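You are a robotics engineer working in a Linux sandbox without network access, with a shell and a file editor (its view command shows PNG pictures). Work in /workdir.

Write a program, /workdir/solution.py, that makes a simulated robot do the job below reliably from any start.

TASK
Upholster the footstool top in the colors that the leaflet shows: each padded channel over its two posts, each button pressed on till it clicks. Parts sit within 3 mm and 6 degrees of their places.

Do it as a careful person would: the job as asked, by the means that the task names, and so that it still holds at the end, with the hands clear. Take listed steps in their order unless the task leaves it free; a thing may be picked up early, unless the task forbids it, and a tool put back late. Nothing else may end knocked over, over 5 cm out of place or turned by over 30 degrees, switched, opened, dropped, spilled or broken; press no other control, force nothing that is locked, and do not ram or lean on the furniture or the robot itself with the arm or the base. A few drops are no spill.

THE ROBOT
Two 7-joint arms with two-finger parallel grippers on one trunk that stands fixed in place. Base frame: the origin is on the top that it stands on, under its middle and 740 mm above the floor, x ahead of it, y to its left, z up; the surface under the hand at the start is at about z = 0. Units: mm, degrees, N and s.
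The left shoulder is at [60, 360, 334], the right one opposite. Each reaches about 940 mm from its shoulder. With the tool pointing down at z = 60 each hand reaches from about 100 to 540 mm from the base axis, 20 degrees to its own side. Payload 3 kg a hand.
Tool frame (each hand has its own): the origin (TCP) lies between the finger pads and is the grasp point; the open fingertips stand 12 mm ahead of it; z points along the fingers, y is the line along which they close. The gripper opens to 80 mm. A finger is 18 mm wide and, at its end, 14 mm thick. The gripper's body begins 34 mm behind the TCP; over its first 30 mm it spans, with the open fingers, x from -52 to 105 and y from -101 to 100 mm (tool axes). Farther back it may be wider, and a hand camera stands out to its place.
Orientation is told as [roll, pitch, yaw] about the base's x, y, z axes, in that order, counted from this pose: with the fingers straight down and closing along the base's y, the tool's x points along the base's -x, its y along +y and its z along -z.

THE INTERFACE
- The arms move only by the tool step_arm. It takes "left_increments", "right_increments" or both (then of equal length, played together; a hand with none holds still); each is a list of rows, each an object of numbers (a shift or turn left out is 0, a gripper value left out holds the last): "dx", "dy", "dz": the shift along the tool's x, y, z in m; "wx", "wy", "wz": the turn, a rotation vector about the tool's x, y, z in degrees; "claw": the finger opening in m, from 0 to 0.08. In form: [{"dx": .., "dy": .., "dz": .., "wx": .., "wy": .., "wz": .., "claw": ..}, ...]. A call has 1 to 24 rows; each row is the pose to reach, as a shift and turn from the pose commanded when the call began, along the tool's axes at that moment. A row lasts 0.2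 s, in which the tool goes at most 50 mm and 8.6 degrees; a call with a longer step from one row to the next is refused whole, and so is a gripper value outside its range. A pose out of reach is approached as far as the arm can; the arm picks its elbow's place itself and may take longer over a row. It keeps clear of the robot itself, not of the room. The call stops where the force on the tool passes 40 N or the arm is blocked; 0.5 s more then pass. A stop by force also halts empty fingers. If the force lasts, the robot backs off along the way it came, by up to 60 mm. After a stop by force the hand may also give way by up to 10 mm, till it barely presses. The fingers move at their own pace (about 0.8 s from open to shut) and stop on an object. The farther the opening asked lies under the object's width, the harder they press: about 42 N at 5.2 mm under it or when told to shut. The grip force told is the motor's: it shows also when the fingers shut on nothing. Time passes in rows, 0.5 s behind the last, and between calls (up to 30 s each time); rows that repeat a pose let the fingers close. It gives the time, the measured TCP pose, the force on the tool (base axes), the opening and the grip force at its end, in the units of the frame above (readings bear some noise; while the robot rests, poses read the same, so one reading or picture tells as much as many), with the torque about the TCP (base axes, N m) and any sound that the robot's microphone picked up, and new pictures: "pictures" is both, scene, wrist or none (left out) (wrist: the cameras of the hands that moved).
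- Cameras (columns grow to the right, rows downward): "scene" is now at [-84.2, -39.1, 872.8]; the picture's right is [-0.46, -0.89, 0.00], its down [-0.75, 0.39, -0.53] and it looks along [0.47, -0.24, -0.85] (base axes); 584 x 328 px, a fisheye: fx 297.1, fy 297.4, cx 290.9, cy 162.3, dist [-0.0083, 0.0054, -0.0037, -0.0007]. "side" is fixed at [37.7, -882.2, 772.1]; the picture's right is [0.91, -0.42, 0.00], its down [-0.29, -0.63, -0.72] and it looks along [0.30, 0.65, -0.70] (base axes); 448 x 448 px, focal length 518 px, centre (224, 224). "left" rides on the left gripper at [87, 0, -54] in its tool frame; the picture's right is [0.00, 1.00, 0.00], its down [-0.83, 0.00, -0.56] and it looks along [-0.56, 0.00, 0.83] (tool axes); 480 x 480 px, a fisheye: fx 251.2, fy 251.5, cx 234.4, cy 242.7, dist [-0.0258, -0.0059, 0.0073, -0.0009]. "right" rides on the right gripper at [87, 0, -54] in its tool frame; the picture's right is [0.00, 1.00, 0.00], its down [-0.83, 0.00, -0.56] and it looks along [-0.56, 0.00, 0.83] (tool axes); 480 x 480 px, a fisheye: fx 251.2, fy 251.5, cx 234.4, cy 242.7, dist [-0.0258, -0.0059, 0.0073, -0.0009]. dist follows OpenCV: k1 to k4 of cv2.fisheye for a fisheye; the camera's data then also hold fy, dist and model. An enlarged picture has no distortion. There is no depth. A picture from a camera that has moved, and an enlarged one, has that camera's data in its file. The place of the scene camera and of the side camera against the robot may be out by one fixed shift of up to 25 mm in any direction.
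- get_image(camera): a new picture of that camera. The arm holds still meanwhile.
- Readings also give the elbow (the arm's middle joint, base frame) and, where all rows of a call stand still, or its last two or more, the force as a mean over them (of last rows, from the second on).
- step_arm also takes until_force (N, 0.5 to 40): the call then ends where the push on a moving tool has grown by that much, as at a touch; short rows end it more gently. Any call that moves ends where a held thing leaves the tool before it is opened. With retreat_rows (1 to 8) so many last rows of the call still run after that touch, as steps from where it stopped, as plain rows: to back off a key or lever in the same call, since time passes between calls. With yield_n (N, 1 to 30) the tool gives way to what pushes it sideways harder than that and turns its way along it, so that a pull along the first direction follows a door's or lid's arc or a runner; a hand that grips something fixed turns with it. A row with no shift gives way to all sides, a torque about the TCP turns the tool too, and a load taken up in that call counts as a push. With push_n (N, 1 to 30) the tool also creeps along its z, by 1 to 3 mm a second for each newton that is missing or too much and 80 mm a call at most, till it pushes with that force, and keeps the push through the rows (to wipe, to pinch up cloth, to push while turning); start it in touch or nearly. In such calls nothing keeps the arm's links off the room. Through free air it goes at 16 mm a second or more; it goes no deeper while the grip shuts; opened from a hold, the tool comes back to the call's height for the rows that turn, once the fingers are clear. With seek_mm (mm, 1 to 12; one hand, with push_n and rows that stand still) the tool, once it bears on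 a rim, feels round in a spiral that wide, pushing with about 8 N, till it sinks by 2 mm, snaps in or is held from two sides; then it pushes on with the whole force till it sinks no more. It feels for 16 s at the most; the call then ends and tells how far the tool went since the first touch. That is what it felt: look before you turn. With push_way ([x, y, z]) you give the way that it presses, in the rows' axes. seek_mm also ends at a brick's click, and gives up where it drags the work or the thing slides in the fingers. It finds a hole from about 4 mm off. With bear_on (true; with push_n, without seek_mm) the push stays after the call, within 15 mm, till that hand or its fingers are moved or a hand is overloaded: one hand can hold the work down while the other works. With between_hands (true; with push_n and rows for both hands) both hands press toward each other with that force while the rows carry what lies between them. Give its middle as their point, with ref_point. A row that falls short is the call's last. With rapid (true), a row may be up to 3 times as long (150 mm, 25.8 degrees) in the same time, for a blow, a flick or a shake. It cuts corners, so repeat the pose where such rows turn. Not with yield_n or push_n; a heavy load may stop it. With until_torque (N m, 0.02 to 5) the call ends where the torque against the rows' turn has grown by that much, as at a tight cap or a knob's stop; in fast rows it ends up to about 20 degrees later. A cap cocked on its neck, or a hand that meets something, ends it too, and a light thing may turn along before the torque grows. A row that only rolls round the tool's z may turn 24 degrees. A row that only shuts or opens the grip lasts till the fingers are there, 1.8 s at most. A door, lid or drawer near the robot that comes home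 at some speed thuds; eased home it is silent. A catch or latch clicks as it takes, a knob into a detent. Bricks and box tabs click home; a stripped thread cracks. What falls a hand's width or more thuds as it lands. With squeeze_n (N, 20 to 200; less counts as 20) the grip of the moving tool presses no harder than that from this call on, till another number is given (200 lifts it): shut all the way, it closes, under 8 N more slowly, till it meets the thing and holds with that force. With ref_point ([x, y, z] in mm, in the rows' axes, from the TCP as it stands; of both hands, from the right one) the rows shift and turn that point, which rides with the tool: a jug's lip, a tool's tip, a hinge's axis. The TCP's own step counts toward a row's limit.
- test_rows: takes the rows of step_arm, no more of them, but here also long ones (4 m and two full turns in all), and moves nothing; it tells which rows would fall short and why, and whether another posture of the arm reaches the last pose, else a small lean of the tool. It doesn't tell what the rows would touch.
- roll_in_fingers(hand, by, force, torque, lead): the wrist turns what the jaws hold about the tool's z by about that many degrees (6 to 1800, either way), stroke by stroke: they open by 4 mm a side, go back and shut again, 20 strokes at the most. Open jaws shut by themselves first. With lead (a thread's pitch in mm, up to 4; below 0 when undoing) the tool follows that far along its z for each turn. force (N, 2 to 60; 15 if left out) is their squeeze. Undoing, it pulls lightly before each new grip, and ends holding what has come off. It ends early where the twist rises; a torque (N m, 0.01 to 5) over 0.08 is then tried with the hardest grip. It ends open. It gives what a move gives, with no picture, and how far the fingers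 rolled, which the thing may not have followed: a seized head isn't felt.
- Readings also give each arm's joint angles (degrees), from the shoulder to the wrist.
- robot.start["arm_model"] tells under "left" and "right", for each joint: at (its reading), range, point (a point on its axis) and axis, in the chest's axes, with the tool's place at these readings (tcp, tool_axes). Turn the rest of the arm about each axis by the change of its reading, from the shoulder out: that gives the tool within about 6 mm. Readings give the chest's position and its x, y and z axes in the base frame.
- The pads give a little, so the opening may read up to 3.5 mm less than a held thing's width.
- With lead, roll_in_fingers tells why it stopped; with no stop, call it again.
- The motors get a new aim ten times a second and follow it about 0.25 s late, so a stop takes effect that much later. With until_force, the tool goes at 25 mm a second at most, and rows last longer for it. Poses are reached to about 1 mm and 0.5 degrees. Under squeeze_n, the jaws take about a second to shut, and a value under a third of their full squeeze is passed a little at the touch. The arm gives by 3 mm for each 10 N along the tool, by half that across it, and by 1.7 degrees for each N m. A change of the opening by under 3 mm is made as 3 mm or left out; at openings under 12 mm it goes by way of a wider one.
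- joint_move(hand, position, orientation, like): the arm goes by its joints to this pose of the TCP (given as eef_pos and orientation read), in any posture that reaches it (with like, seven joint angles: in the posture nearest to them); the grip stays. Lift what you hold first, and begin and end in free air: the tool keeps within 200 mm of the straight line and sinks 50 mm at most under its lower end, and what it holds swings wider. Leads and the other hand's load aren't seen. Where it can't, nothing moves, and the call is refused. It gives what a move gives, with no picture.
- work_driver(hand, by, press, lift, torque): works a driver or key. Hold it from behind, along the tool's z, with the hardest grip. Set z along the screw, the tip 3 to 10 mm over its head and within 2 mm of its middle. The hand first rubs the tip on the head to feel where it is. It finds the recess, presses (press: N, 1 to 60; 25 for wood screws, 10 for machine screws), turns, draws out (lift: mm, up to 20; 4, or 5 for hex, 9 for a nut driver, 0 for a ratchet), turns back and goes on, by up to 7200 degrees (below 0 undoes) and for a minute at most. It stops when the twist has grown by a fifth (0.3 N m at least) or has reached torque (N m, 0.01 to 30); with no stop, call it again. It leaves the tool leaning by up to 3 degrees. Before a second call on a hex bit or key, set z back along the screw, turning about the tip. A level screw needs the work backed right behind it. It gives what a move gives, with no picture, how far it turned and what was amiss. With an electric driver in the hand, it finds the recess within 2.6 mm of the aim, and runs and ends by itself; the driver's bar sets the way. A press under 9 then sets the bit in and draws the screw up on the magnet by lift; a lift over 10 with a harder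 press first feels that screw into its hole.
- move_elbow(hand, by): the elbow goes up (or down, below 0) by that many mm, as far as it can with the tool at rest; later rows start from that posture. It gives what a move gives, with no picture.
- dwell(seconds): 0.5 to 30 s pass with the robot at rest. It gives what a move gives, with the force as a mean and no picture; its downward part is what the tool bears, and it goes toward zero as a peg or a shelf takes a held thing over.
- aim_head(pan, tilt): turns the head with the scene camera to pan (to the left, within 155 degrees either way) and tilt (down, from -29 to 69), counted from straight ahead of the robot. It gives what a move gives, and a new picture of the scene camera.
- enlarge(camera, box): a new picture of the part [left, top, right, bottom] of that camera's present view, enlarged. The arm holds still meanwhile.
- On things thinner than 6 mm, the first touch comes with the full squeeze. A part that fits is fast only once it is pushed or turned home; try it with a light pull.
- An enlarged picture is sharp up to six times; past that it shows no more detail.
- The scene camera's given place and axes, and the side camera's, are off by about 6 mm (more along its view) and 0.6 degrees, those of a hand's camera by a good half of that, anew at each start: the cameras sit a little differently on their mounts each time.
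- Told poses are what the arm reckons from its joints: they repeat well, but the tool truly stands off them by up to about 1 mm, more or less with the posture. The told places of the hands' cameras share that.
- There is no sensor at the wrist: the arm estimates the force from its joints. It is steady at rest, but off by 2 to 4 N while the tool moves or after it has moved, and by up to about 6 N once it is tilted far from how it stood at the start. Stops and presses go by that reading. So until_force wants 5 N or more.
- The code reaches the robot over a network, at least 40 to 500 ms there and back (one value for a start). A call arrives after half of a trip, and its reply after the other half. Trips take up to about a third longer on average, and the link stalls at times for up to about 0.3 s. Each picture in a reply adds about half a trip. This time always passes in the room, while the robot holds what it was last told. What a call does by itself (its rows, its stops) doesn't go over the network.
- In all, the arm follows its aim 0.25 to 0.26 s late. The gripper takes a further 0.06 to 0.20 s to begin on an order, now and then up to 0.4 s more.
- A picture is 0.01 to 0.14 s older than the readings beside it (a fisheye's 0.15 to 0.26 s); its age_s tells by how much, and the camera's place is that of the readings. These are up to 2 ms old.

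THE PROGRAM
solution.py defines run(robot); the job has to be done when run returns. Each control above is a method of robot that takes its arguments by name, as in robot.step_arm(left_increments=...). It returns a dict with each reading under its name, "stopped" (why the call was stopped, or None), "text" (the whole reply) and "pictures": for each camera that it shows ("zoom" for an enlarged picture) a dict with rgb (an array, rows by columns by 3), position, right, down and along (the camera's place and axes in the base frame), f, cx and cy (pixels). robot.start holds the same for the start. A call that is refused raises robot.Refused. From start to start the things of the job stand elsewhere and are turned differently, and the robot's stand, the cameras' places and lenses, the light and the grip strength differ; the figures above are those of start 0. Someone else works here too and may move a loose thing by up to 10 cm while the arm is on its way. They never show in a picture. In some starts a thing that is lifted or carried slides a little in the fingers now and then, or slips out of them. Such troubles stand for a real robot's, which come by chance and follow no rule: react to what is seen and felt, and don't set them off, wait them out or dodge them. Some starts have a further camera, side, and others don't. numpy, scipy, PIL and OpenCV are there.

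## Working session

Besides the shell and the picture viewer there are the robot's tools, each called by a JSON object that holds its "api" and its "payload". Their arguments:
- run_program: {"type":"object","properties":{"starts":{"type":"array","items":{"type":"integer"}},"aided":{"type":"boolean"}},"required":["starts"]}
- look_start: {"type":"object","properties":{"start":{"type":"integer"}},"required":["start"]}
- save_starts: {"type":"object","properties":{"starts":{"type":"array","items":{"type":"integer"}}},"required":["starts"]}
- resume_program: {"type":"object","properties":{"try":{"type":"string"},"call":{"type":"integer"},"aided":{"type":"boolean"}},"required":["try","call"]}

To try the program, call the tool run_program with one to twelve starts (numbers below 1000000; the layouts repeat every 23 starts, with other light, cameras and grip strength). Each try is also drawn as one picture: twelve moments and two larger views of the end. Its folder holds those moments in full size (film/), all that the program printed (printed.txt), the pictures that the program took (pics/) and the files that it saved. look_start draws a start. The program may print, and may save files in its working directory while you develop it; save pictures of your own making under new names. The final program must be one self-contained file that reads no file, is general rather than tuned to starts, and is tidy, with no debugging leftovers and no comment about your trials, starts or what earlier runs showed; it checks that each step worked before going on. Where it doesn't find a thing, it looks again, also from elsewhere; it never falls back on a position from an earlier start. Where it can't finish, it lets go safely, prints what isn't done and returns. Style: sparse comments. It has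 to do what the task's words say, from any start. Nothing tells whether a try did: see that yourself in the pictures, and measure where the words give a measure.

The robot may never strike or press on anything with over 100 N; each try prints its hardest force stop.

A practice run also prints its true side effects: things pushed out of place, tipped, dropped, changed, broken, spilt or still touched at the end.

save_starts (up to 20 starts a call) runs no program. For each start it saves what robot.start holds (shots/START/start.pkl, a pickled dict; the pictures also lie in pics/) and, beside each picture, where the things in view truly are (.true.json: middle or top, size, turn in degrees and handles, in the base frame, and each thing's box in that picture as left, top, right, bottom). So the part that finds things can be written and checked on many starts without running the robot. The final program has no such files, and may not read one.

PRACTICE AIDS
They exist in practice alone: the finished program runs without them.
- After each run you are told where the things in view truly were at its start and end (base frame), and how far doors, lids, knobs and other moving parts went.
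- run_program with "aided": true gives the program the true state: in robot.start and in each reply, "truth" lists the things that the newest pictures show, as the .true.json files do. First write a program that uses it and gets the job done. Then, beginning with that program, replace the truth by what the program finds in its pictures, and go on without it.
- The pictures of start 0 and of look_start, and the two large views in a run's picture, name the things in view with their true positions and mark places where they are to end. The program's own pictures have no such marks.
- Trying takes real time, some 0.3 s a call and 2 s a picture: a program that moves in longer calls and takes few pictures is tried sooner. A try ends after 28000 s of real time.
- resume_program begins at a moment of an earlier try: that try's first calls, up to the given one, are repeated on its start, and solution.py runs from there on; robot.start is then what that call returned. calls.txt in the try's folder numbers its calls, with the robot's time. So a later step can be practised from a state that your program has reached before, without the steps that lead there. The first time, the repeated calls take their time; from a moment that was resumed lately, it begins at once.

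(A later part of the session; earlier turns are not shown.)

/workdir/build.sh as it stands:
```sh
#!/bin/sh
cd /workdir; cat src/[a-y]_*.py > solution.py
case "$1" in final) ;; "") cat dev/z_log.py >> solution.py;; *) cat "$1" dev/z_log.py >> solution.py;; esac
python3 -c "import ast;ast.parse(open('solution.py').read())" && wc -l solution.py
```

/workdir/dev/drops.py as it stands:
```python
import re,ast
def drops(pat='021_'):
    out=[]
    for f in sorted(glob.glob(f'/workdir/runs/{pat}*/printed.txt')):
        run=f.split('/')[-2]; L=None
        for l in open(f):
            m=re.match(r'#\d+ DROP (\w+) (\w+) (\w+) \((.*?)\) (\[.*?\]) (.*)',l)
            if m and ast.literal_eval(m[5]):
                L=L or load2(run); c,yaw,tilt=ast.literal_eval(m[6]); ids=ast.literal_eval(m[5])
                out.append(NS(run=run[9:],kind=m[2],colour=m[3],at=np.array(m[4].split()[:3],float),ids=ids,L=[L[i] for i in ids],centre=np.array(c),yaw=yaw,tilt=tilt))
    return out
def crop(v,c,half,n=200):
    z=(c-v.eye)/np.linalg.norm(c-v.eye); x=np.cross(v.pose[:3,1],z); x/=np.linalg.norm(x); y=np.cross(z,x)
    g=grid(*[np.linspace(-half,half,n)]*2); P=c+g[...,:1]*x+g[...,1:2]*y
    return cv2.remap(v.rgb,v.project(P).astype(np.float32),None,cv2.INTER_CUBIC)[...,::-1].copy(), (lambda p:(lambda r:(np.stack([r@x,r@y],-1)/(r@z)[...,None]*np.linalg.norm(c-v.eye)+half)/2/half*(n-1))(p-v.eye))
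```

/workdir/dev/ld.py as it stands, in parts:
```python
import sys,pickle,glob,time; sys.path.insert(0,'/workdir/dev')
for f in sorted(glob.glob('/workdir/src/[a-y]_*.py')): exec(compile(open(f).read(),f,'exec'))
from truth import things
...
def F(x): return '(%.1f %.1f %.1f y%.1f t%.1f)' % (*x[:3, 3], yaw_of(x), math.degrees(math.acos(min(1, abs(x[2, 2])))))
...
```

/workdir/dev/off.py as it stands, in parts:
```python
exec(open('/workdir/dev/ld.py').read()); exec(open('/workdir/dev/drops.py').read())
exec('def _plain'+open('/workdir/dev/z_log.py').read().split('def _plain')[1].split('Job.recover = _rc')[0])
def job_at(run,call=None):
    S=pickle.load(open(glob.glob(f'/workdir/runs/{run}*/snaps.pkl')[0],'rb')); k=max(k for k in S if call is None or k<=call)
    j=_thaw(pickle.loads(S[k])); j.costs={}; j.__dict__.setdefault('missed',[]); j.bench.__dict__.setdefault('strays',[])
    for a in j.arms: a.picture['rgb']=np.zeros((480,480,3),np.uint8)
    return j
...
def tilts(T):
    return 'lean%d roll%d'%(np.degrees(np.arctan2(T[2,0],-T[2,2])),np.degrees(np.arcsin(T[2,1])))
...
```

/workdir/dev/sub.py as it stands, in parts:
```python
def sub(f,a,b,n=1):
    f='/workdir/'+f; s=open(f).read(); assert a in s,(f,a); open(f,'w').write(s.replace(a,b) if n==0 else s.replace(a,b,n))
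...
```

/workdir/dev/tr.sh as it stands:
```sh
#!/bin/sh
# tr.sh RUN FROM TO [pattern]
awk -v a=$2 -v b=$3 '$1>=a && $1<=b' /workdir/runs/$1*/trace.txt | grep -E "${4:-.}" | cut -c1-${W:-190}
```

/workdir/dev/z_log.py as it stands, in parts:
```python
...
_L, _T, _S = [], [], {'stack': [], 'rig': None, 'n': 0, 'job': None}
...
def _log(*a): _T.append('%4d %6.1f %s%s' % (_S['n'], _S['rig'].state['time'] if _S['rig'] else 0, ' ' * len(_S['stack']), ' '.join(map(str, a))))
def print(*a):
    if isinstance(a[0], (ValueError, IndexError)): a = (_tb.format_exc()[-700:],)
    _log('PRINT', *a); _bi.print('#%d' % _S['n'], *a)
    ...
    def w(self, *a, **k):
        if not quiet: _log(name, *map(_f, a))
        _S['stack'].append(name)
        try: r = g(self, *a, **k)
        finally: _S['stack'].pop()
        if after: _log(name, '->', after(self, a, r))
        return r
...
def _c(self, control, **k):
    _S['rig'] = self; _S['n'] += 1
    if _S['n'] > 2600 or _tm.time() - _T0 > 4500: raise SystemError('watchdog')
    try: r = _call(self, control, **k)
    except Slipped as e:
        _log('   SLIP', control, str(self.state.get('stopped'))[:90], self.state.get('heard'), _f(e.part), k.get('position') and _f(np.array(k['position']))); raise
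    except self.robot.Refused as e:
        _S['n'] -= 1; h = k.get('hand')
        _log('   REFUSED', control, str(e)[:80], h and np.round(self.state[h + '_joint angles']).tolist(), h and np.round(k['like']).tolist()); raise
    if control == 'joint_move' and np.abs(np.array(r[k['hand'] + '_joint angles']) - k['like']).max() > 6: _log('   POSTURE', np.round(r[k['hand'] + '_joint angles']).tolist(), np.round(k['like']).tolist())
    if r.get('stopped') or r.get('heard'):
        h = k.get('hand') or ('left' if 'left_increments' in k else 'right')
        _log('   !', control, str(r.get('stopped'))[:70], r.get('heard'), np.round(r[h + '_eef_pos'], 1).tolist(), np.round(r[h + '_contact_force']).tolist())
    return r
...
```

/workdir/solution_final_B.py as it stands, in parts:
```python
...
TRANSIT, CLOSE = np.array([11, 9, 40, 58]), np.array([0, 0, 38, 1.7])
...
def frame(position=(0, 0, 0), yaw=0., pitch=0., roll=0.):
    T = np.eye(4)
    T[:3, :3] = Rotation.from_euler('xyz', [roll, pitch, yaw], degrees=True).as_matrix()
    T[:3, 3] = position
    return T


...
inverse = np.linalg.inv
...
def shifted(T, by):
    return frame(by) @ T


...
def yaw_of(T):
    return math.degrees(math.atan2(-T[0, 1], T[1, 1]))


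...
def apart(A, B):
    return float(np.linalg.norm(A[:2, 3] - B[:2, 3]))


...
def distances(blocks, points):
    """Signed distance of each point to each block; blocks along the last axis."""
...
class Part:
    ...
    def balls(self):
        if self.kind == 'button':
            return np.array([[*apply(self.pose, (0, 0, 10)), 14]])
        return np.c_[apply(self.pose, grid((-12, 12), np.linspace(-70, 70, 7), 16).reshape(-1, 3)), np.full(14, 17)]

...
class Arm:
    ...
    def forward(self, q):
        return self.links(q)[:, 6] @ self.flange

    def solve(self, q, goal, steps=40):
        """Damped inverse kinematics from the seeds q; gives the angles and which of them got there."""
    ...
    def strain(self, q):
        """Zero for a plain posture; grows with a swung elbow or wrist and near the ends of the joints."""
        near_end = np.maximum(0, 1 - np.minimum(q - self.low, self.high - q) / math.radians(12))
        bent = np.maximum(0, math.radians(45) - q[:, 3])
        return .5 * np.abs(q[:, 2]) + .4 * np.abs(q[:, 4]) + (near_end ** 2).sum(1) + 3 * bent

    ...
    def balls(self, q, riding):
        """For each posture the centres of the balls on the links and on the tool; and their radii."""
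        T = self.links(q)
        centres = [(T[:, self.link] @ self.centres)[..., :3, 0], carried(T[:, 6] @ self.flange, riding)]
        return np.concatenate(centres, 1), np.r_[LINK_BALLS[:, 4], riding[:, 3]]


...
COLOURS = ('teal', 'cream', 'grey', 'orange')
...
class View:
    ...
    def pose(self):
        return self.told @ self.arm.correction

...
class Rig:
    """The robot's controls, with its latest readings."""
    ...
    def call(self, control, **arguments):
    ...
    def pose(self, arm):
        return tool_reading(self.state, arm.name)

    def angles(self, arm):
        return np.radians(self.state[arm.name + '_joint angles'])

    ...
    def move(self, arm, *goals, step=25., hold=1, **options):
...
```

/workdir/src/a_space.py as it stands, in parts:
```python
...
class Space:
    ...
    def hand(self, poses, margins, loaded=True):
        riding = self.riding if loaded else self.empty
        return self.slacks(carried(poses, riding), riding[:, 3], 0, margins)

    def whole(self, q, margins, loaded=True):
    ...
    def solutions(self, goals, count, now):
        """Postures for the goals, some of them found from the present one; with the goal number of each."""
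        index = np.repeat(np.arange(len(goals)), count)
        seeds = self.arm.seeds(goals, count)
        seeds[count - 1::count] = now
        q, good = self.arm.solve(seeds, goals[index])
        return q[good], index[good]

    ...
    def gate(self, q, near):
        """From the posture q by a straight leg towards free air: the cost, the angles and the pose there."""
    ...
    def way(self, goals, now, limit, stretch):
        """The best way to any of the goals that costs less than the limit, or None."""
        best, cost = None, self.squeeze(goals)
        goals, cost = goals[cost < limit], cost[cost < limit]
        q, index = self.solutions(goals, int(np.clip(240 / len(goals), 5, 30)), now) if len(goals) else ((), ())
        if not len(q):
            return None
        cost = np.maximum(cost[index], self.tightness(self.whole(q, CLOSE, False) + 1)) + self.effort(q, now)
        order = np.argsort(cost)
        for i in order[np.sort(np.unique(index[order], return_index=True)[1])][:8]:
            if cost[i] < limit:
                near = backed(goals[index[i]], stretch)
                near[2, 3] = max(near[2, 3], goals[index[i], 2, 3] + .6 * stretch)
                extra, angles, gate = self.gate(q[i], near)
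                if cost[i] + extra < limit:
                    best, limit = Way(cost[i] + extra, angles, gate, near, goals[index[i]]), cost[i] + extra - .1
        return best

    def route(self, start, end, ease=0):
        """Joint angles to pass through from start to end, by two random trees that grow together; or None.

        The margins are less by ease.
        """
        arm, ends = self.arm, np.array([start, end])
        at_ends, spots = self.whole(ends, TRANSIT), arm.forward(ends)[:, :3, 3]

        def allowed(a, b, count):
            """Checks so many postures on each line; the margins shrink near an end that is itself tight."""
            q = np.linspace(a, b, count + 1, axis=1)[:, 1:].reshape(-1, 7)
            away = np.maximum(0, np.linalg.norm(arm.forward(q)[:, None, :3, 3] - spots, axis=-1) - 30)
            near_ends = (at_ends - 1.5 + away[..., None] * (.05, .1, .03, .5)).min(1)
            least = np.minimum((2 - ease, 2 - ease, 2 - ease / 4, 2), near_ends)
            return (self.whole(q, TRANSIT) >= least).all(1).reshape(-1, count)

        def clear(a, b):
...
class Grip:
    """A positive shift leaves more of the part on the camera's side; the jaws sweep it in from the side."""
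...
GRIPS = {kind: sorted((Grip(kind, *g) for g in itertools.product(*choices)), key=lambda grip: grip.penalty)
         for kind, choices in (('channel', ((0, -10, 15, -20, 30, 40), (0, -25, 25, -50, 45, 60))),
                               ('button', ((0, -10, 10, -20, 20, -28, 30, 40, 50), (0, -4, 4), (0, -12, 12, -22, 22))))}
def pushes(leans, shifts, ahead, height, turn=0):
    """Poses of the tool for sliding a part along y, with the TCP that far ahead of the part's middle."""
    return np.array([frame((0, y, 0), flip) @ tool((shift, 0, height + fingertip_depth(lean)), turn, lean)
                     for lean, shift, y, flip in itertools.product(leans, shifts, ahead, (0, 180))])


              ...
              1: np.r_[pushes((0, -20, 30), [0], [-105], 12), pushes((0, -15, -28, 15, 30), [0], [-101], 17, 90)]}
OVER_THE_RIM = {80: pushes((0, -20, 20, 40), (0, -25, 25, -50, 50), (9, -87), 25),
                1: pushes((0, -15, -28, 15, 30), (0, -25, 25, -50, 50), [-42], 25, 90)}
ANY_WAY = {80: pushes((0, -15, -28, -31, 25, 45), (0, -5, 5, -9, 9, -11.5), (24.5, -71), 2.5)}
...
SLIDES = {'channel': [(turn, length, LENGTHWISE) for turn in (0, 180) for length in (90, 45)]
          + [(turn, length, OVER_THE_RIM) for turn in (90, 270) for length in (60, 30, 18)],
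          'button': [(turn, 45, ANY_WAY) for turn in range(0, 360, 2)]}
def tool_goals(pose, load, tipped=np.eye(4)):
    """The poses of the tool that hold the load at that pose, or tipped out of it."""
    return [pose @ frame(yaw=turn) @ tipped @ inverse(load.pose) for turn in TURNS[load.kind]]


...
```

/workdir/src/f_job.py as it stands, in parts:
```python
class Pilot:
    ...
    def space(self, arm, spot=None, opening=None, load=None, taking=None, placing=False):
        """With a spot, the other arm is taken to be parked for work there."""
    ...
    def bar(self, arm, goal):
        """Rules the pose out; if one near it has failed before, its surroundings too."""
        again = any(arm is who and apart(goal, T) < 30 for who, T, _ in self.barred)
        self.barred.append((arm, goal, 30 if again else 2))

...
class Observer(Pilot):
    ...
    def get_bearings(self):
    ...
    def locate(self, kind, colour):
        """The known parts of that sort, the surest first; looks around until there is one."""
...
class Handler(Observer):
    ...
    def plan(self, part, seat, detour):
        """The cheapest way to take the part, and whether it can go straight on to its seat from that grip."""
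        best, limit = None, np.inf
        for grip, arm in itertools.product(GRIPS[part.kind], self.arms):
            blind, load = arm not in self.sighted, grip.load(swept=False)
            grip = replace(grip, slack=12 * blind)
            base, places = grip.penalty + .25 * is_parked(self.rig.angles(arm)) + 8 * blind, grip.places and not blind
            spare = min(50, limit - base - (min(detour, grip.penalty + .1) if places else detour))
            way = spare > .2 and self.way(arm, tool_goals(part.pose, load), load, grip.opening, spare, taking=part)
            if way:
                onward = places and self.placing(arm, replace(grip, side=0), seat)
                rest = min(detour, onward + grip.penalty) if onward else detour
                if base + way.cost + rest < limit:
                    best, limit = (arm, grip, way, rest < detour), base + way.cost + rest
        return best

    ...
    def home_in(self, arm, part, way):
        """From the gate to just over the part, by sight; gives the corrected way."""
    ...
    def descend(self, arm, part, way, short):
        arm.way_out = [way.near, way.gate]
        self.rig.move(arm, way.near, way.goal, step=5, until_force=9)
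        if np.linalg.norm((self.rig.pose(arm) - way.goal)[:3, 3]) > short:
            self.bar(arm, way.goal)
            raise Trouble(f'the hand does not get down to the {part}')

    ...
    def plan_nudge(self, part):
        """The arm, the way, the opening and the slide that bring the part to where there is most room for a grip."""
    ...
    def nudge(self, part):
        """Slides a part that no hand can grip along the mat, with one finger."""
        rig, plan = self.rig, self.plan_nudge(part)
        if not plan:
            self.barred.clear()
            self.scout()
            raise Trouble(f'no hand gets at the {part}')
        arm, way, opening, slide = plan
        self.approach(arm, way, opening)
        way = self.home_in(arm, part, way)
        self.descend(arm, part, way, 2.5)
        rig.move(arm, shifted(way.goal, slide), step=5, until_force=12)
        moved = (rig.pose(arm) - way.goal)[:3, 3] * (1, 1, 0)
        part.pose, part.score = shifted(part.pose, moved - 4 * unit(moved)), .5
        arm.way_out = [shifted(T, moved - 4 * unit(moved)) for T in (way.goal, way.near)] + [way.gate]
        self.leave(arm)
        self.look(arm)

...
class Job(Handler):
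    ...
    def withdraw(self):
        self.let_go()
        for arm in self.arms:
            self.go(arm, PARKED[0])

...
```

```bash
cd /workdir && export OMP_NUM_THREADS=1 OPENBLAS_NUM_THREADS=1; cat > dev/a3.py <<'E'
exec(open('/workdir/dev/off.py').read())
j=job_at('043_start519',176); b=j.bench
part=Part('button','cream',frame((314.5,336,0))); b.parts.append(part)
print(np.degrees(j.arms[0].low).round(),np.degrees(j.arms[0].high).round())
print([ (str(p),F(p.pose)) for p in b.parts], F(b.wall))
for grip,arm in itertools.product(GRIPS['button'],j.arms):
    load=grip.load(swept=False); w=j.way(arm,tool_goals(part.pose,load),load,grip.opening,16,taking=part)
    if w:
        s=j.space(arm,w.spot,grip.opening,load,taking=part); q=arm.solve(w.q[None],w.goal[None],20)[0]
        print(arm.name,grip.lean,grip.shift,grip.side,round(grip.penalty,1),round(w.cost,1),F(w.goal),np.degrees(q[0]).round(),s.whole(q,CLOSE,False).round(),arm.strain(q).round(1))
E
time python3 dev/a3.py; dev/tr.sh 036_start243 172 212 | cut -c1-220
```

```text
[-160.  -95. -160.   10. -160.  -29. -205.] [160.  95. 160. 170. 160. 175. 115.]
[('teal button', '(619.6 -78.9 0.0 y128.2 t0.0)'), ('teal button', '(598.0 -371.3 0.0 y78.8 t0.0)'), ('grey button', '(583.9 -193.0 0.0 y95.0 t0.0)'), ('grey button', '(234.2 -248.2 0.0 y110.9 t0.0)'), ('orange button', '(133.7 -210.7 0.0 y104.5 t0.0)'), ('cream button', '(311.9 340.0 0.0 y157.3 t0.0)'), ('orange button', '(61.8 202.6 0.0 y130.9 t0.0)'), ('grey button', '(662.9 -416.7 0.0 y179.2 t0.0)'), ('cream button', '(314.5 336.0 0.0 y-0.0 t0.0)')] (552.9 196.9 0.0 y-45.3 t0.0)
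left -10 4 -12 2.3 9.0 (306.1 345.5 16.1 y60.0 t10.0) [-107.  -29.  144.  162.  119.    8.  -20.] [[-18.  21.  44.   2.]] [2.2]
left -10 0 -22 2.5 9.1 (295.4 347.0 16.1 y60.0 t10.0) [-105.  -29.  143.  163.  123.    8.  -22.] [[-15.  20.  33.   2.]] [2.3]
left -10 4 -22 3.0 6.8 (297.4 350.5 16.1 y60.0 t10.0) [-104.  -29.  142.  163.  122.    9.  -21.] [[-18.  21.  36.   2.]] [2.3]
left -20 4 -22 3.3 8.7 (296.0 348.6 17.1 y66.0 t20.0) [ 92.  39. -40. 164. 118.   8.   4.] [[ 3. 23. 26.  3.]] [1.4]
 175  280.8   view 45 (317.4 320.4 261.4 y-169.6 t13.8)
 175  280.8  pick left cream button(315.3 334.8 0.0 y103.0 t0.0)1.03 grip0/4/22 way6.4(293.3 330.4 14.7 y-89.0 t0.0)[-25.0, 0.0, 55.0][-68.0, 26.0, 93.0, 168.0, 116.0, -29.0, -183.0]
 176  288.3   enter left way6.4(293.3 330.4 14.7 y-89.0 t0.0)[-25.0, 0.0, 55.0][-68.0, 26.0, 93.0, 168.0, 116.0, -29.0, -183.0]
 180  296.4       REFUSED joint_move it found no way there; nothing moved [-152.0, -12.0, -5.0, 100.0, -1.0, 88.0, -59.0] [-157.0, 33.0, 25.0, 39.0, 32.0, 147.0, -4.0]
 181  300.1       REFUSED joint_move it found no way there; nothing moved [-151.0, 10.0, 5.0, 70.0, 16.0, 117.0, -32.0] [-157.0, 33.0, 25.0, 39.0, 32.0, 147.0, -4.0]
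 183  302.9       REFUSED joint_move it found no way there; nothing moved [-156.0, 32.0, 21.0, 39.0, 33.0, 147.0, -5.0] [-139.0, 33.0, 56.0, 69.0, 56.0, 103.0, -39.0]
 184  305.1       POSTURE [-118.0, 30.0, -14.0, 51.0, 69.0, 136.0, -29.0] [-147.0, 32.0, 38.0, 54.0, 45.0, 125.0, -22.0]
 188  313.9       POSTURE [-81.0, 37.0, 156.0, 158.0, 120.0, -32.0, -135.0] [-88.0, 35.0, 160.0, 157.0, 126.0, -29.0, -142.0]
 190  317.6       POSTURE [-99.0, 17.0, 122.0, 163.0, 145.0, -30.0, -198.0] [-104.0, 14.0, 126.0, 162.0, 151.0, -29.0, -205.0]
 194  320.6    view 46 (268.4 330.7 94.4 y-88.9 t0.0)
 194  320.6   sight -> cream button(314.1 335.2 0.0 y103.0 t0.0)2.50
 196  323.5    view 47 (291.8 330.8 40.0 y-89.0 t0.1)
 196  323.5   sight -> cream button(314.5 335.2 0.0 y103.0 t0.0)2.50
 199  327.8   view 48 (292.6 330.3 14.7 y-89.0 t0.1)
 199  327.8   check_load -> cream button(5.0 -0.2 14.7 y90.0 t0.0)1.00
 200  330.4  set_down left [[0.12 right grip0/0/0] [0.24 left grip0/0/0]]
 200  330.4   enter left way1.0(179.2 85.0 14.7 y-102.0 t0.0)[25.0, 0.0, 55.0][121.0, -10.0, -69.0, 170.0, -36.0, 17.0, -15.0]
 202  338.4       POSTURE [-136.0, 46.0, 157.0, 168.0, 148.0, -31.0, -192.0] [-144.0, 43.0, 160.0, 167.0, 157.0, -29.0, -204.0]
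 203  340.7       POSTURE [-105.0, 27.0, 156.0, 119.0, 150.0, -31.0, -165.0] [-114.0, 25.0, 160.0, 118.0, 160.0, -29.0, -175.0]
 208  350.0   view 49 (204.4 85.0 94.4 y-101.9 t0.0)
 210  355.7      ! step_arm stopped in row 10 (left hand): the force on the tool changed by as muc None [179.9, 85.4, 15.4] [-1.0, -1.0, 0.0]
 211  356.8   release -> cream button(180.6 90.4 0.7 y168.1 t0.2)1.00
 212  359.0  pick right cream button(180.6 90.4 0.0 y168.1 t0.0)1.00 grip0/0/0 way0.2(180.6 90.4 14.7 y102.1 t0.0)[0.0, 0.0, 50.0][75.0, 14.0, -0.0, 144.0, -0.0, 22.0, -27.0]
real	0m5.448s
user	0m5.098s
sys	0m0.198s
```

```bash
cd /workdir && ls runs/043_start519/pics | sed -n 44,56p; python3 - <<'E'
import json,glob
print(open(glob.glob('/workdir/runs/043_start519/calls.txt')[0]).read()[:300])
E
ls runs/043_start519/film; ls shots | head -50
```

```text
074_right.png
077_right.json
077_right.png
083_right.json
083_right.png
085_right.json
085_right.png
092_right.json
092_right.png
098_right.json
098_right.png
100_right.json
100_right.png
1 1.9 s step_arm
2 3.5 s step_arm
3 3.8 s get_image
4 4.2 s get_image
5 7.7 s joint_move
6 9.7 s joint_move
7 11.0 s dwell
8 11.2 s get_image
9 15.0 s joint_move
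10 16.3 s dwell
11 16.7 s get_image
12 19.0 s joint_move
13 20.3 s dwell
14 20.5 s get_image
15 22.5 s joint_move
16 23.8 s dwell
17 24.1 
00_0s.png
01_26s.png
02_70s.png
03_104s.png
04_134s.png
05_188s.png
06_237s.png
07_331s.png
08_413s.png
09_514s.png
10_710s.png
11_782s.png
0
1
10
11
12
13
14
15
16
17
18
19
2
20
21
217
218
22
23
24
25
26
27
28
29
3
30
31
313
4
400
401
402
403
404
405
406
407
408
409
410
411
412
413
414
415
416
417
418
5
```

```bash
cd /workdir && export OMP_NUM_THREADS=1 OPENBLAS_NUM_THREADS=1; cat > /tmp/e.py <<'E'
exec(open('dev/sub.py').read())
sub('src/a_space.py','(9, -87), 25)','(12, -75), 25)')
sub('src/a_space.py','[-42], 25, 90)','[-35], 25, 90)')
sub('src/a_space.py','for length in (60, 30, 18)]','for length in (60, 35, 24)]')
sub('src/f_job.py',"""        way = self.home_in(arm, part, way)
        self.descend(arm, part, way, 2.5)
        rig.move(arm, shifted(way.goal, slide), step=5, until_force=12)
""","""        way = self.home_in(arm, part, way) if part.kind == 'button' else way
        self.descend(arm, part, way, 2.5)
        self.bar(arm, way.goal)
        rig.move(arm, shifted(way.goal, slide), step=5, until_force=12)
""")
E
cat dev/sub.py; python3 /tmp/e.py; cat > dev/a4.py <<'E'
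exec(open('/workdir/dev/off.py').read())
j=job_at('043_start519',176); b=j.bench
b.parts=[p for p in b.parts if p.colour!='cream']
part=Part('button','cream',frame((314.5,336,0))); b.parts.append(part)
# cost map of plain picks around
def pickcost(x,y):
    part.pose=frame((x,y,0)); best=(99,None)
    for grip,arm in itertools.product([g for g in GRIPS['button'] if g.shift==0 and g.side==0],j.arms):
        load=grip.load(swept=False); w=j.way(arm,tool_goals(part.pose,load),load,grip.opening,min(12,best[0]),taking=part)
        if w and w.cost<best[0]: best=(w.cost,arm.name[0],grip.lean)
    return best
for y in (420,380,336,295,255):
    print(y,[(x,)+tuple(np.round(c,1).item() if isinstance(c,float) else c for c in pickcost(x,y)) for x in (190,230,270,314,355)],flush=True)
E
time python3 dev/a4.py
```

```text
def sub(f,a,b,n=1):
    f='/workdir/'+f; s=open(f).read(); assert a in s,(f,a); open(f,'w').write(s.replace(a,b) if n==0 else s.replace(a,b,n))
def cut(f,a,b,new):
    """replace from a up to (not including) b"""
    f='/workdir/'+f; s=open(f).read(); i=s.index(a); j=len(s) if b is None else s.index(b,i+1); open(f,'w').write(s[:i]+new+s[j:])
420 [(190, 99, None), (230, 99, None), (270, 3.0, 'r', -20), (314, 99, None), (355, 99, None)]
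380 [(190, 4.9, 'r', -28), (230, 99, None), (270, 2.6, 'r', -10), (314, 99, None), (355, 99, None)]
336 [(190, 3.6, 'r', -28), (230, 1.2, 'r', -10), (270, 1.9, 'r', 0), (314, 99, None), (355, 99, None)]
295 [(190, 0.6, 'r', -20), (230, 1.9, 'r', 0), (270, 5.5, 'r', 10), (314, 99, None), (355, 99, None)]
255 [(190, 0.5, 'r', -10), (230, 1.2, 'r', 0), (270, 99, None), (314, 99, None), (355, 99, None)]
real	0m9.720s
user	0m9.370s
sys	0m0.331s
```

```bash
cd /workdir && export OMP_NUM_THREADS=1 OPENBLAS_NUM_THREADS=1; cat > dev/a5.py <<'E'
exec(open('/workdir/dev/off.py').read())
j=job_at('043_start519',176); b=j.bench
b.parts=[p for p in b.parts if p.colour!='cream']
part=Part('button','cream',frame((314.5,336,0))); b.parts.append(part)
def show(arm,w,opening):
    s=j.space(arm,w.spot,opening,None,taking=part); q=arm.solve(w.q[None],w.goal[None],20)[0]
    return arm.name,round(w.cost,1),F(w.goal),tilts(w.goal),np.degrees(q[0]).round().tolist(),s.whole(q,CLOSE,False).round().tolist(),arm.strain(q).round(1)
t=time.time(); p=j.plan_nudge(part); print(time.time()-t)
if p: arm,way,opening,slide=p; print(*show(arm,way,opening),slide)
for grip,arm in itertools.product(GRIPS['button'],j.arms):
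    load=grip.load(swept=False); w=j.way(arm,tool_goals(part.pose,load),load,grip.opening,16,taking=part)
    if w: print(grip.lean,grip.shift,grip.side,round(grip.penalty,1),*show(arm,w,grip.opening))
print('pushes')
for turn in range(0,360,15):
    start=part.pose@frame(yaw=turn)
    for arm in j.arms:
        w=j.way(arm,start@ANY_WAY[80],None,80,12,taking=part)
        if w: print(turn,start[:2,1].round(2),*show(arm,w,80))
E
time python3 dev/a5.py
```

```text
17.167531490325928
-10 0 -12 1.8 left 10.9 (304.1 342.0 16.1 y60.0 t10.0) lean-10 roll0 [-108.0, -28.0, 145.0, 162.0, 121.0, 7.0, -21.0] [[-17.0, 20.0, 42.0, 2.0]] [2.2]
-10 4 -12 2.3 left 8.4 (306.1 345.5 16.1 y60.0 t10.0) lean-10 roll0 [73.0, 29.0, -37.0, 162.0, 119.0, 8.0, -20.0] [[-18.0, 21.0, 44.0, 2.0]] [1.3]
-10 4 -22 3.0 left 6.2 (297.4 350.5 16.1 y60.0 t10.0) lean-10 roll0 [76.0, 29.0, -38.0, 163.0, 122.0, 9.0, -21.0] [[-18.0, 21.0, 36.0, 2.0]] [1.4]
-20 4 -22 3.3 left 8.8 (296.0 348.6 17.1 y66.0 t20.0) lean-19 roll0 [85.0, 36.0, -36.0, 161.0, 125.0, 4.0, -7.0] [[3.0, 23.0, 26.0, 3.0]] [1.3]
pushes
60 [-0.87  0.5 ] left 6.9 (297.8 356.0 16.4 y60.0 t15.0) lean-15 roll0 [-86.0, -40.0, 133.0, 165.0, 120.0, 16.0, -8.0] [[6.0, 24.0, 31.0, 2.0]] [2.4]
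285 [0.97 0.26] left 5.5 (248.2 308.9 14.5 y-75.0 t0.0) lean0 roll0 [40.0, 18.0, -6.0, 164.0, 136.0, 3.0, -176.0] [[-20.0, 41.0, 3.0, 1.0]] [1.2]
285 [0.97 0.26] right 10.0 (242.9 328.7 17.2 y-75.0 t25.0) lean25 roll0 [44.0, 57.0, 29.0, 98.0, -32.0, 12.0, -197.0] [[0.0, 55.0, 3.0, 3.0]] [0.6]
300 [0.87 0.5 ] left 4.1 (247.3 310.5 14.5 y-60.0 t0.0) lean0 roll0 [40.0, 18.0, -6.0, 164.0, 136.0, 3.0, -162.0] [[-22.0, 55.0, 17.0, 1.0]] [1.2]
real	0m26.035s
user	0m22.571s
sys	0m3.441s
```

```bash
cd /workdir && export OMP_NUM_THREADS=1 OPENBLAS_NUM_THREADS=1; cat > dev/a6.py <<'E'
exec(open('/workdir/dev/off.py').read())
j=job_at('043_start519',176); b=j.bench
b.parts=[p for p in b.parts if p.colour!='cream']
part=Part('button','cream',frame((314.5,336,0))); b.parts.append(part)
arm=j.arms[1]; res=[]
for lean,side,roll in itertools.product((0,-10,-20,-28,10,20,30),(0,-22,22),(0,-8,8)):
    grip=Grip('button',lean,0,side); load=grip.load(swept=False)
    goals=np.array(tool_goals(part.pose,load))@frame((0,0,-abs(roll)*.5),roll=roll); s=j.space(arm,part.pose[:3,3],grip.opening,load,taking=part)
    goals=goals[s.hand(goals,CLOSE,False)[:,:3].min(1)>0]
    if not len(goals): continue
    q,ix=s.solutions(goals,60,j.rig.angles(arm))
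    if not len(q): continue
    w=s.whole(q,CLOSE,False); k=w[:,:3].min(1).argmax()
    c,r=arm.balls(q[k:k+1],s.empty); g=distances(s.blocks,c[0])-r[:,None]; g[:10]=99; g[-10:]=99
    res.append((w[k,:3].min().round(1),lean,side,roll,round(yaw_of(goals[ix[k]])),w[k].round(),np.degrees(q[k]).round(),g.min(1).argmin(),g.min(0).argmin()))
for r in sorted(res,key=lambda r:-r[0])[:14]: print(*r)
E
time python3 dev/a6.py
```

```text
4.2 10 22 -8 -85 [ 4. 30.  4. -0.] [  73.   53.   -2.   90.   -4.   25. -199.] 40 1
2.9 30 22 0 -126 [ 3. 20.  9.  3.] [  82.   56.  -13.   94.  -13.    3. -144.] 65 1
2.1 0 0 8 60 [ 2. 22.  2.  2.] [ 49.  67.  35.  68. -48.  60.  33.] 26 1
1.5 20 22 -8 -105 [ 5. 26.  2.  0.] [  85.   54.  -13.   94.   11.   13. -188.] 40 1
0.8 -10 -22 0 66 [ 1. 20.  2.  2.] [72. 56. -1. 84. -1. 31.  7.] 42 1
-0.6 0 22 0 -90 [ 0. 25. -1.  1.] [  54.   62.   24.   75.  -29.   49. -185.] 26 1
-1.8 0 -22 8 66 [ 7. 24. -2. -1.] [ 35.  91.  77.  66. -92.  82.  36.] 25 1
-3.0 0 -22 0 66 [-3. 20. -0.  1.] [ 50.  66.  32.  70. -37.  53.  22.] 26 1
-5.9 0 22 8 48 [-6. 11. -5. -1.] [ 69.  60.   1.  72. -10.  52.  28.] 26 1
-6.7 0 22 -8 -78 [ 1. 31. -7. -1.] [  75.   55.   -4.   82.   -7.   39. -204.] 70 5
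-8.0 -10 -22 8 23 [ 0. 25. -8. -0.] [ 52.  70.  37.  64. -55.  62.  74.] 60 1
-10.8 0 0 0 54 [-11.  19.  -9.   1.] [67. 60.  4. 73. -4. 47. 18.] 26 1
-13.1 0 -22 -8 36 [-13.  19. -11.  -1.] [64. 60.  9. 74. -2. 42. 33.] 26 1
-15.6 10 -22 0 72 [-16.  21. -12.   2.] [ 41.  95.  82.  51. -85.  90.  20.] 25 1
real	0m2.293s
user	0m2.064s
sys	0m0.186s
```

```bash
cd /workdir && export OMP_NUM_THREADS=1 OPENBLAS_NUM_THREADS=1; cp -r src src_bak7; cat > /tmp/e.py <<'E'
exec(open('dev/sub.py').read())
sub('src/a_space.py',"""                extra, angles, gate = self.gate(q[i], near)
""","""                extra, angles, gate = self.gate(q[i], near)
                # Near the ends of its joints the arm comes back from the gate in another posture.
                arrival = self.arm.solve(angles[None], goals[index[i]], 14)[0]
                extra += max(0, -self.whole(arrival, CLOSE, False)[0, 0])
""")
sub('src/a_space.py',"""        at_ends, spots = self.whole(ends, TRANSIT), arm.forward(ends)[:, :3, 3]
""","""        at_ends, spots = self.whole(ends, TRANSIT), arm.forward(ends)[:, :3, 3]
        regain = np.maximum((.05, .1, .03, .5), -at_ends / (100 + 50 * ease))
""")
sub('src/a_space.py',"away[..., None] * (.05, .1, .03, .5)).min(1)","away[..., None] * regain).min(1)")
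E
python3 /tmp/e.py; cat dev/dry.py | head -90; cat dev/resume.py
```

```text
# kinematic dry run: python3 dev/dry.py SEED MODE layouts...   (MODE: still | board | parts)
exec(open('/workdir/dev/off.py').read())
import os,warnings; warnings.simplefilter('ignore')
class Fake:
    class Refused(Exception): pass
    def __init__(s,start):
        s.start=start; s.st={k:v for k,v in start.items() if k!='pictures'}; s.arms={h:Arm(h,start) for h in('left','right')}; s.n=0
    def put(s,h,q):
        T=s.arms[h].forward(q[None])[0]; s.st[h+'_joint angles']=np.degrees(q).tolist(); s.st[h+'_eef_pos']=T[:3,3].tolist(); s.st[h+'_orientation']=Rotation.from_matrix((T@DOWN)[:3,:3]).as_euler('xyz',degrees=True).tolist()
    def reply(s): s.n+=1; return dict(s.st,stopped=None,text='')
    def joint_move(s,hand,position,orientation,like): s.put(hand,np.radians(like)); return s.reply()
    def dwell(s,seconds): return s.reply()
    def test_rows(s,**k): return s.reply()
    def step_arm(s,**k):
        h='left' if 'left_increments' in k else 'right'; P=tool_reading(s.st,h); a=s.arms[h]
        for r in k[h+'_increments']:
            if 'claw' in r: s.st[h+'_gripper_width']=r['claw']*1000; continue
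            g=P@motions(np.array([[r['dx']*1e3,r['dy']*1e3,r['dz']*1e3,r['wx'],r['wy'],r['wz']]]))
            s.put(h,a.solve(np.radians([s.st[h+'_joint angles']]),g,6)[0][0])
        return s.reply()
def find_tips(*a): return [],[]
Bench.track=lambda *a: True; Bench.note=lambda *a: None; Rig.view=lambda *a: None
EV=[]
_print=print
def print(*a): EV.append('!'+str(a[0]))
class Dry(Job):
    def get_bearings(s):
        b=s.bench; b.leaflet,b.board,b.wall,b.parts=truth_of(s.layout); R=s.R
        s.sighted=[a for a in s.arms if a.name!=os.environ.get('BLIND')]
        s.design={'channel':list(COLOURS),'button':['cream','cream','orange','orange','teal','teal','grey','grey']}
        for p,c in zip(b.parts,s.design['channel']+s.design['button']): p.colour=c
        def clearance(pts,blocks): return distances(blocks,pts).min()
        if s.mode=='board':
            for _ in range(300):
                a=R.uniform(0,math.tau); B=shifted(b.board,R.uniform(40,100)*np.array([math.cos(a),math.sin(a),0]))
                if clearance(apply(B,grid(np.linspace(-129,129,20),np.linspace(-101,101,16),7).reshape(-1,3)),MAST+FEET+b.fixtures()+b.loose())>10: b.board=B; break
            EV.append('board(%d,%d)'%tuple(b.board[:2,3]))
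        if s.mode=='parts':
            for p in b.parts:
                for _ in range(50):
                    a=R.uniform(0,math.tau); q=replace(p,pose=shifted(p.pose,R.uniform(40,100)*np.array([math.cos(a),math.sin(a),0])))
                    B=q.balls()
                    if (distances(b.solids()+b.loose(p),B[:,:3]).min(1)-B[:,3]).min()>10: p.pose=q.pose; break
        aside=(apply(inverse(b.leaflet),b.CELLS)[:,:2]+(0,120))/(520,330)
        b.bare=((aside**4).sum(1)<1)&(distances(b.solids()+b.loose(),b.CELLS).min(1)>5)
        for a in s.arms: s.rig.robot.put(a.name,PARKED[0])
        s.rig.call('dwell',seconds=1)
    def look(s,arm):
        for p in s.bench.parts:
            if not p.score:
                p.score=1.; d=np.linalg.norm(s.rig.preview(arm,s.rig.angles(arm)).eye-p.pose[:3,3]); s.seen=True
                if d>330: EV.append('far%d'%d)
    def watch(s,part):
        s.seen=False; super().watch(part)
        if not s.seen: EV.append('UNSEEN(%d,%d)'%tuple(part.pose[:2,3]))
        return part
    def scout(s): EV.append('scout')
    def sight(s,*a): pass
    def check_load(s,*a,**k): pass
    def grasp(s,arm,part,least,most): s.rig.jaws(arm,SIZE[part.kind][0]-1)
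    def lower(s,arm,aim,enough): s.rig.move(arm,aim,step=10); return (aim@arm.held.pose)[2,3]
    def press(s,arm,top,force): s.rig.jaws(arm,1); s.rig.clicked=True; return top[2]
    def examine(s,part): part.score=1.; part.pose=levelled(part.pose); EV.append('examine'); return True
    def pick(s,arm,part,grip,way):
        if way.cost+grip.penalty>3 or s.verbose: EV.append('%s%s(%d,%d)%d/%d/%d:%.1f'%(arm.name[0],part.kind[0],*part.pose[:2,3],grip.lean,grip.shift,grip.side,way.cost))
        return super().pick(arm,part,grip,way)
    def set_down(s,arm,takers=()): EV.append('down' if takers else 'DOWN'); return super().set_down(arm,takers)
    def nudge(s,part): EV.append('nudge(%d,%d)'%tuple(part.pose[:2,3])); return super().nudge(part)
    def persist(s,step,tries): return super().persist(step,min(tries,2)) if sum(e[0]=="!" for e in EV)<4 else None
def dry(i,seed,mode,verbose=False):
    EV.clear(); t=time.time(); r=Fake(pickle.load(open(f'/workdir/shots/{i}/start.pkl','rb'))); j=Dry(r); j.layout,j.mode,j.R,j.verbose=i,mode,np.random.default_rng(seed*100+i),verbose
    j.work(); _print(i,'OK  ' if not j.undone() else 'FAIL '+str(j.undone()),'%ds %d calls'%(time.time()-t,r.n),' '.join(EV)[:900],flush=True); return j
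if __name__=='__main__':
    for i in map(int,sys.argv[3:]): dry(i,int(sys.argv[1]),sys.argv[2])
"""resume.py RUN CALL [extra.py]: builds solution.py to go on from the snapshot at that call"""
import sys,pickle,glob,zlib,base64,subprocess
S=pickle.load(open(glob.glob(f'/workdir/runs/{sys.argv[1]}*/snaps.pkl')[0],'rb')); n=int(sys.argv[2])
if n not in S: print(sorted(S)); sys.exit()
open('/workdir/v/snap.py','w').write('\n_CALL = %d\n_SNAP = %r\n'%(n,base64.b64encode(zlib.compress(S[n])).decode())+(open(sys.argv[3]).read() if len(sys.argv)>3 else ''))
subprocess.run(['/workdir/build.sh','v/snap.py'])
```

```bash
cd /workdir && export OMP_NUM_THREADS=1 OPENBLAS_NUM_THREADS=1; (timeout 280 python3 dev/dry.py 0 still 13 0 1 2 3 4 5 6 7 8 9 10 > v/d1.txt 2>&1 &  timeout 280 python3 dev/dry.py 0 still 11 12 13 14 15 16 17 18 19 20 21 22 > v/d2.txt 2>&1; wait); cat v/d1.txt v/d2.txt
```

```text
13 OK   20s 251 calls lb(314,336)0/0/22:6.0
0 OK   24s 256 calls nudge(169,-335) rb(186,-372)-20/-4/-22:2.1
1 OK   7s 228 calls 
2 OK   11s 237 calls 
3 OK   18s 266 calls rb(0,213)40/0/0:1.3 down
4 OK   10s 237 calls 
5 OK   16s 275 calls rb(135,263)-28/-4/22:1.6 down rb(44,-239)50/4/-12:2.6 down
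6 OK   23s 303 calls lc(82,195)40/45/0:1.8 down rb(4,84)-28/0/0:1.5 down lb(-53,226)40/0/0:1.4 down rb(226,340)0/0/0:3.3
7 OK   59s 256 calls rb(-59,54)50/4/0:2.2 !the right arm finds no clear route rb(-59,54)50/0/12:1.8 down
8 OK   28s 274 calls down
9 OK   14s 242 calls down
10 OK   29s 291 calls lc(383,-223)30/60/0:0.5 rb(187,316)-28/0/0:1.9 down down
11 OK   19s 244 calls lc(234,55)30/60/0:1.0 lb(370,261)0/0/-12:2.8
12 OK   9s 229 calls 
13 OK   19s 262 calls lb(314,336)-10/4/-22:16.7 down
14 OK   17s 254 calls lb(334,277)-20/0/-22:2.4 down rb(6,213)-20/0/0:1.8
15 OK   17s 255 calls lb(125,267)50/4/-22:2.8 down !the hand does not get down to the orange button
16 OK   10s 228 calls lb(97,-28)-20/0/0:2.1
17 OK   17s 254 calls rb(-8,81)-28/0/0:1.6 down
18 OK   14s 252 calls lc(-40,151)15/0/0:3.0 rb(313,227)-10/0/0:2.3
19 OK   16s 237 calls 
20 OK   7s 229 calls 
21 OK   11s 234 calls 
22 OK   22s 298 calls down down lb(68,52)40/0/0:1.5 down
```

```bash
cd /workdir && export OMP_NUM_THREADS=1 OPENBLAS_NUM_THREADS=1; cat > /tmp/e.py <<'E'
exec(open('dev/sub.py').read())
sub('src/f_job.py',"""        for grip, arm in itertools.product(GRIPS[part.kind], self.arms):
            blind, load""","""        for again, grip, arm in itertools.product(range(3), GRIPS[part.kind], self.arms):
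            if again and best and best[2].cost < 8:
                break
            blind, load""")
E
python3 /tmp/e.py; mkdir -p /tmp/old && sed "s#/workdir/src/#/workdir/src_bak7/#" dev/ld.py > /tmp/old/ld.py && sed "s#/workdir/dev/ld.py#/tmp/old/ld.py#" dev/off.py > /tmp/old/off.py && sed "s#/workdir/dev/off.py#/tmp/old/off.py#" dev/dry.py > /tmp/old/dry.py; (timeout 170 python3 dev/dry.py 0 still 7 13 7 13 7 13 7 13 15 > v/d1.txt 2>&1 &  timeout 170 python3 /tmp/old/dry.py 0 still 7 7 15 7 15 7 15 7 > v/d2.txt 2>&1; wait); cat v/d1.txt; echo; cat v/d2.txt
```

```text
7 OK   28s 253 calls rb(-59,54)50/0/12:1.8 down
13 OK   20s 250 calls lb(314,336)0/0/22:6.0
7 OK   20s 252 calls rb(-59,54)50/0/12:1.9 down
13 OK   20s 253 calls lb(314,336)0/0/22:6.0
7 OK   21s 250 calls rb(-59,54)50/0/12:1.9 down
13 OK   22s 251 calls lb(314,336)0/0/22:6.0
7 OK   31s 251 calls rb(-59,54)50/4/0:2.3 down

7 OK   21s 248 calls rb(-59,54)50/0/12:1.8 down
7 OK   22s 250 calls rb(-59,54)50/4/0:2.2 down
15 OK   18s 246 calls lb(125,267)50/4/-22:2.8 down
7 OK   50s 247 calls rb(-59,54)50/4/0:2.2 down
15 OK   19s 250 calls lb(125,267)50/4/-22:2.8 down
7 OK   23s 249 calls rb(-59,54)50/0/12:1.9 down
```

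```bash
cd /workdir && cat dev/p_nudge.py; cat > /tmp/e.py <<'E'
exec(open('dev/sub.py').read())
sub('dev/z_log.py',"""    if r.get('stopped') or r.get('heard'):""","""    for t in r.get('truth') or []:
        if t['name'] == 'leaflet':
            c = (round(t['centre'][0]), round(t['centre'][1]), round(t['yaw']))
            if c != _S.get('leaf'): _log('   LEAFLET', c, control, np.round(r['left_joint angles']).tolist()); _S['leaf'] = c
    if r.get('stopped') or r.get('heard'):""")
E
python3 /tmp/e.py
```

```text
_VAR = [(90, 30, {80: pushes([0], [0], [9], 25)}), (270, 30, {80: pushes([20], [25], [9], 25)}),
        (90, 30, {80: pushes([-20], [0], [-87], 25)}), (270, 18, {1: pushes([30], [0], [-42], 25, 90)}),
        (90, 30, {1: pushes([-28], [0], [-42], 25, 90)}), (270, 30, {1: pushes([0], [50], [-42], 25, 90)}),
        (0, 45, {1: pushes([30], [0], [-101], 17, 90)}), (180, 45, {1: pushes([-28], [0], [-101], 17, 90)}),
        (90, 60, {80: pushes([40], [0], [9], 25)}), (270, 30, {80: pushes([40], [-50], [9], 25)})]
def _true(j, p):
    ts = [t for t in j.rig.state.get('truth') or [] if 'channel' in t['name']]
    t = min(ts, key=lambda t: np.linalg.norm(t['centre'][:2] - p.pose[:2, 3]))
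    return frame([*t['centre'][:2], 0], t['yaw']), t['tilt']
def _work(self):
    self.get_bearings()
    for n, (turn, length, ways) in enumerate(_VAR):
        SLIDES['channel'] = [(turn, length, ways), (turn + 180, length, ways)]
        for c in np.roll(COLOURS, -n):
            p = self.locate('channel', c)[0]
            if self.plan_nudge(p):
                before = p.pose.copy()
                try:
                    self.nudge(p)
                    T, tilt = _true(self, p)
                    print('variant', n, c, 'moved', np.round((inverse(before) @ T)[:2, 3]), 'turned', round((yaw_of(T) - yaw_of(before) + 90) % 180 - 90), 'tilt', tilt, 'known err', np.round((p.pose - T)[:2, 3]), round((yaw_of(T) - yaw_of(p.pose) + 90) % 180 - 90))
                except Trouble as e: print('variant', n, c, e)
                break
        else: print('variant', n, 'no plan')
    self.withdraw()
_w0 = Job.work
Job.work = lambda s: (_w0 if np.abs(np.array(s.arms[0].picture['position']) - [422.9, -79.1, 320.5]).max() < .3 else _work)(s)
```

```bash
cd /workdir && cat > dev/p_nudge.py <<'E'

_VAR = [(90, 35, {80: pushes([0], [0], [12], 25)}),
        (90, 35, {80: pushes([-20], [0], [-75], 25)}), (270, 24, {1: pushes([30], [0], [-35], 25, 90)}),
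        (90, 35, {1: pushes([-28], [0], [-35], 25, 90)}), (270, 35, {1: pushes([0], [50], [-35], 25, 90)}),
        (90, 60, {80: pushes([40], [0], [12], 25)}), (270, 35, {80: pushes([40], [-25], [-75], 25)}), (270, 35, {80: pushes([0], [25], [-75], 25)})]
def _true(j, p):
    ts = [t for t in j.rig.state.get('truth') or [] if 'channel' in t['name']]
    t = min(ts, key=lambda t: np.linalg.norm(t['centre'][:2] - p.pose[:2, 3]))
    return frame([*t['centre'][:2], 0], t['yaw']), t['tilt']
def _work(self):
    self.get_bearings()
    if apart(self.bench.leaflet, frame((385, 57, 0))) < 10:
        self.get_bearings = lambda: None
        hop = Rig.hop
        def _hop(rig, arm, q):
            r = hop(rig, arm, q)
            if r and arm.name == 'left' and self.bench.buttons[0] and not self.bench.buttons[1]: rig.call('get_image', camera='scene')
            return r
        Rig.hop = _hop
        return _w0(self)
    for n, (turn, length, ways) in enumerate(_VAR):
        SLIDES['channel'] = [(turn, length, ways), (turn + 180, length, ways)]
        for c in np.roll(COLOURS, -n):
            p = self.locate('channel', c)[0]
            if self.plan_nudge(p):
                before = p.pose.copy()
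                try:
                    self.nudge(p)
                    T, tilt = _true(self, p)
                    print('variant', n, c, 'moved', np.round((inverse(before) @ T)[:2, 3]), 'turned', round((yaw_of(T) - yaw_of(before) + 90) % 180 - 90), 'tilt', tilt, 'known err', np.round((p.pose - T)[:2, 3]), round((yaw_of(T) - yaw_of(p.pose) + 90) % 180 - 90))
                except Trouble as e: print('variant', n, c, e)
                break
        else: print('variant', n, 'no plan')
    self.withdraw()
_w0 = Job.work
Job.work = _work
E
./build.sh dev/p_nudge.py
```

```text
2493 solution.py
```

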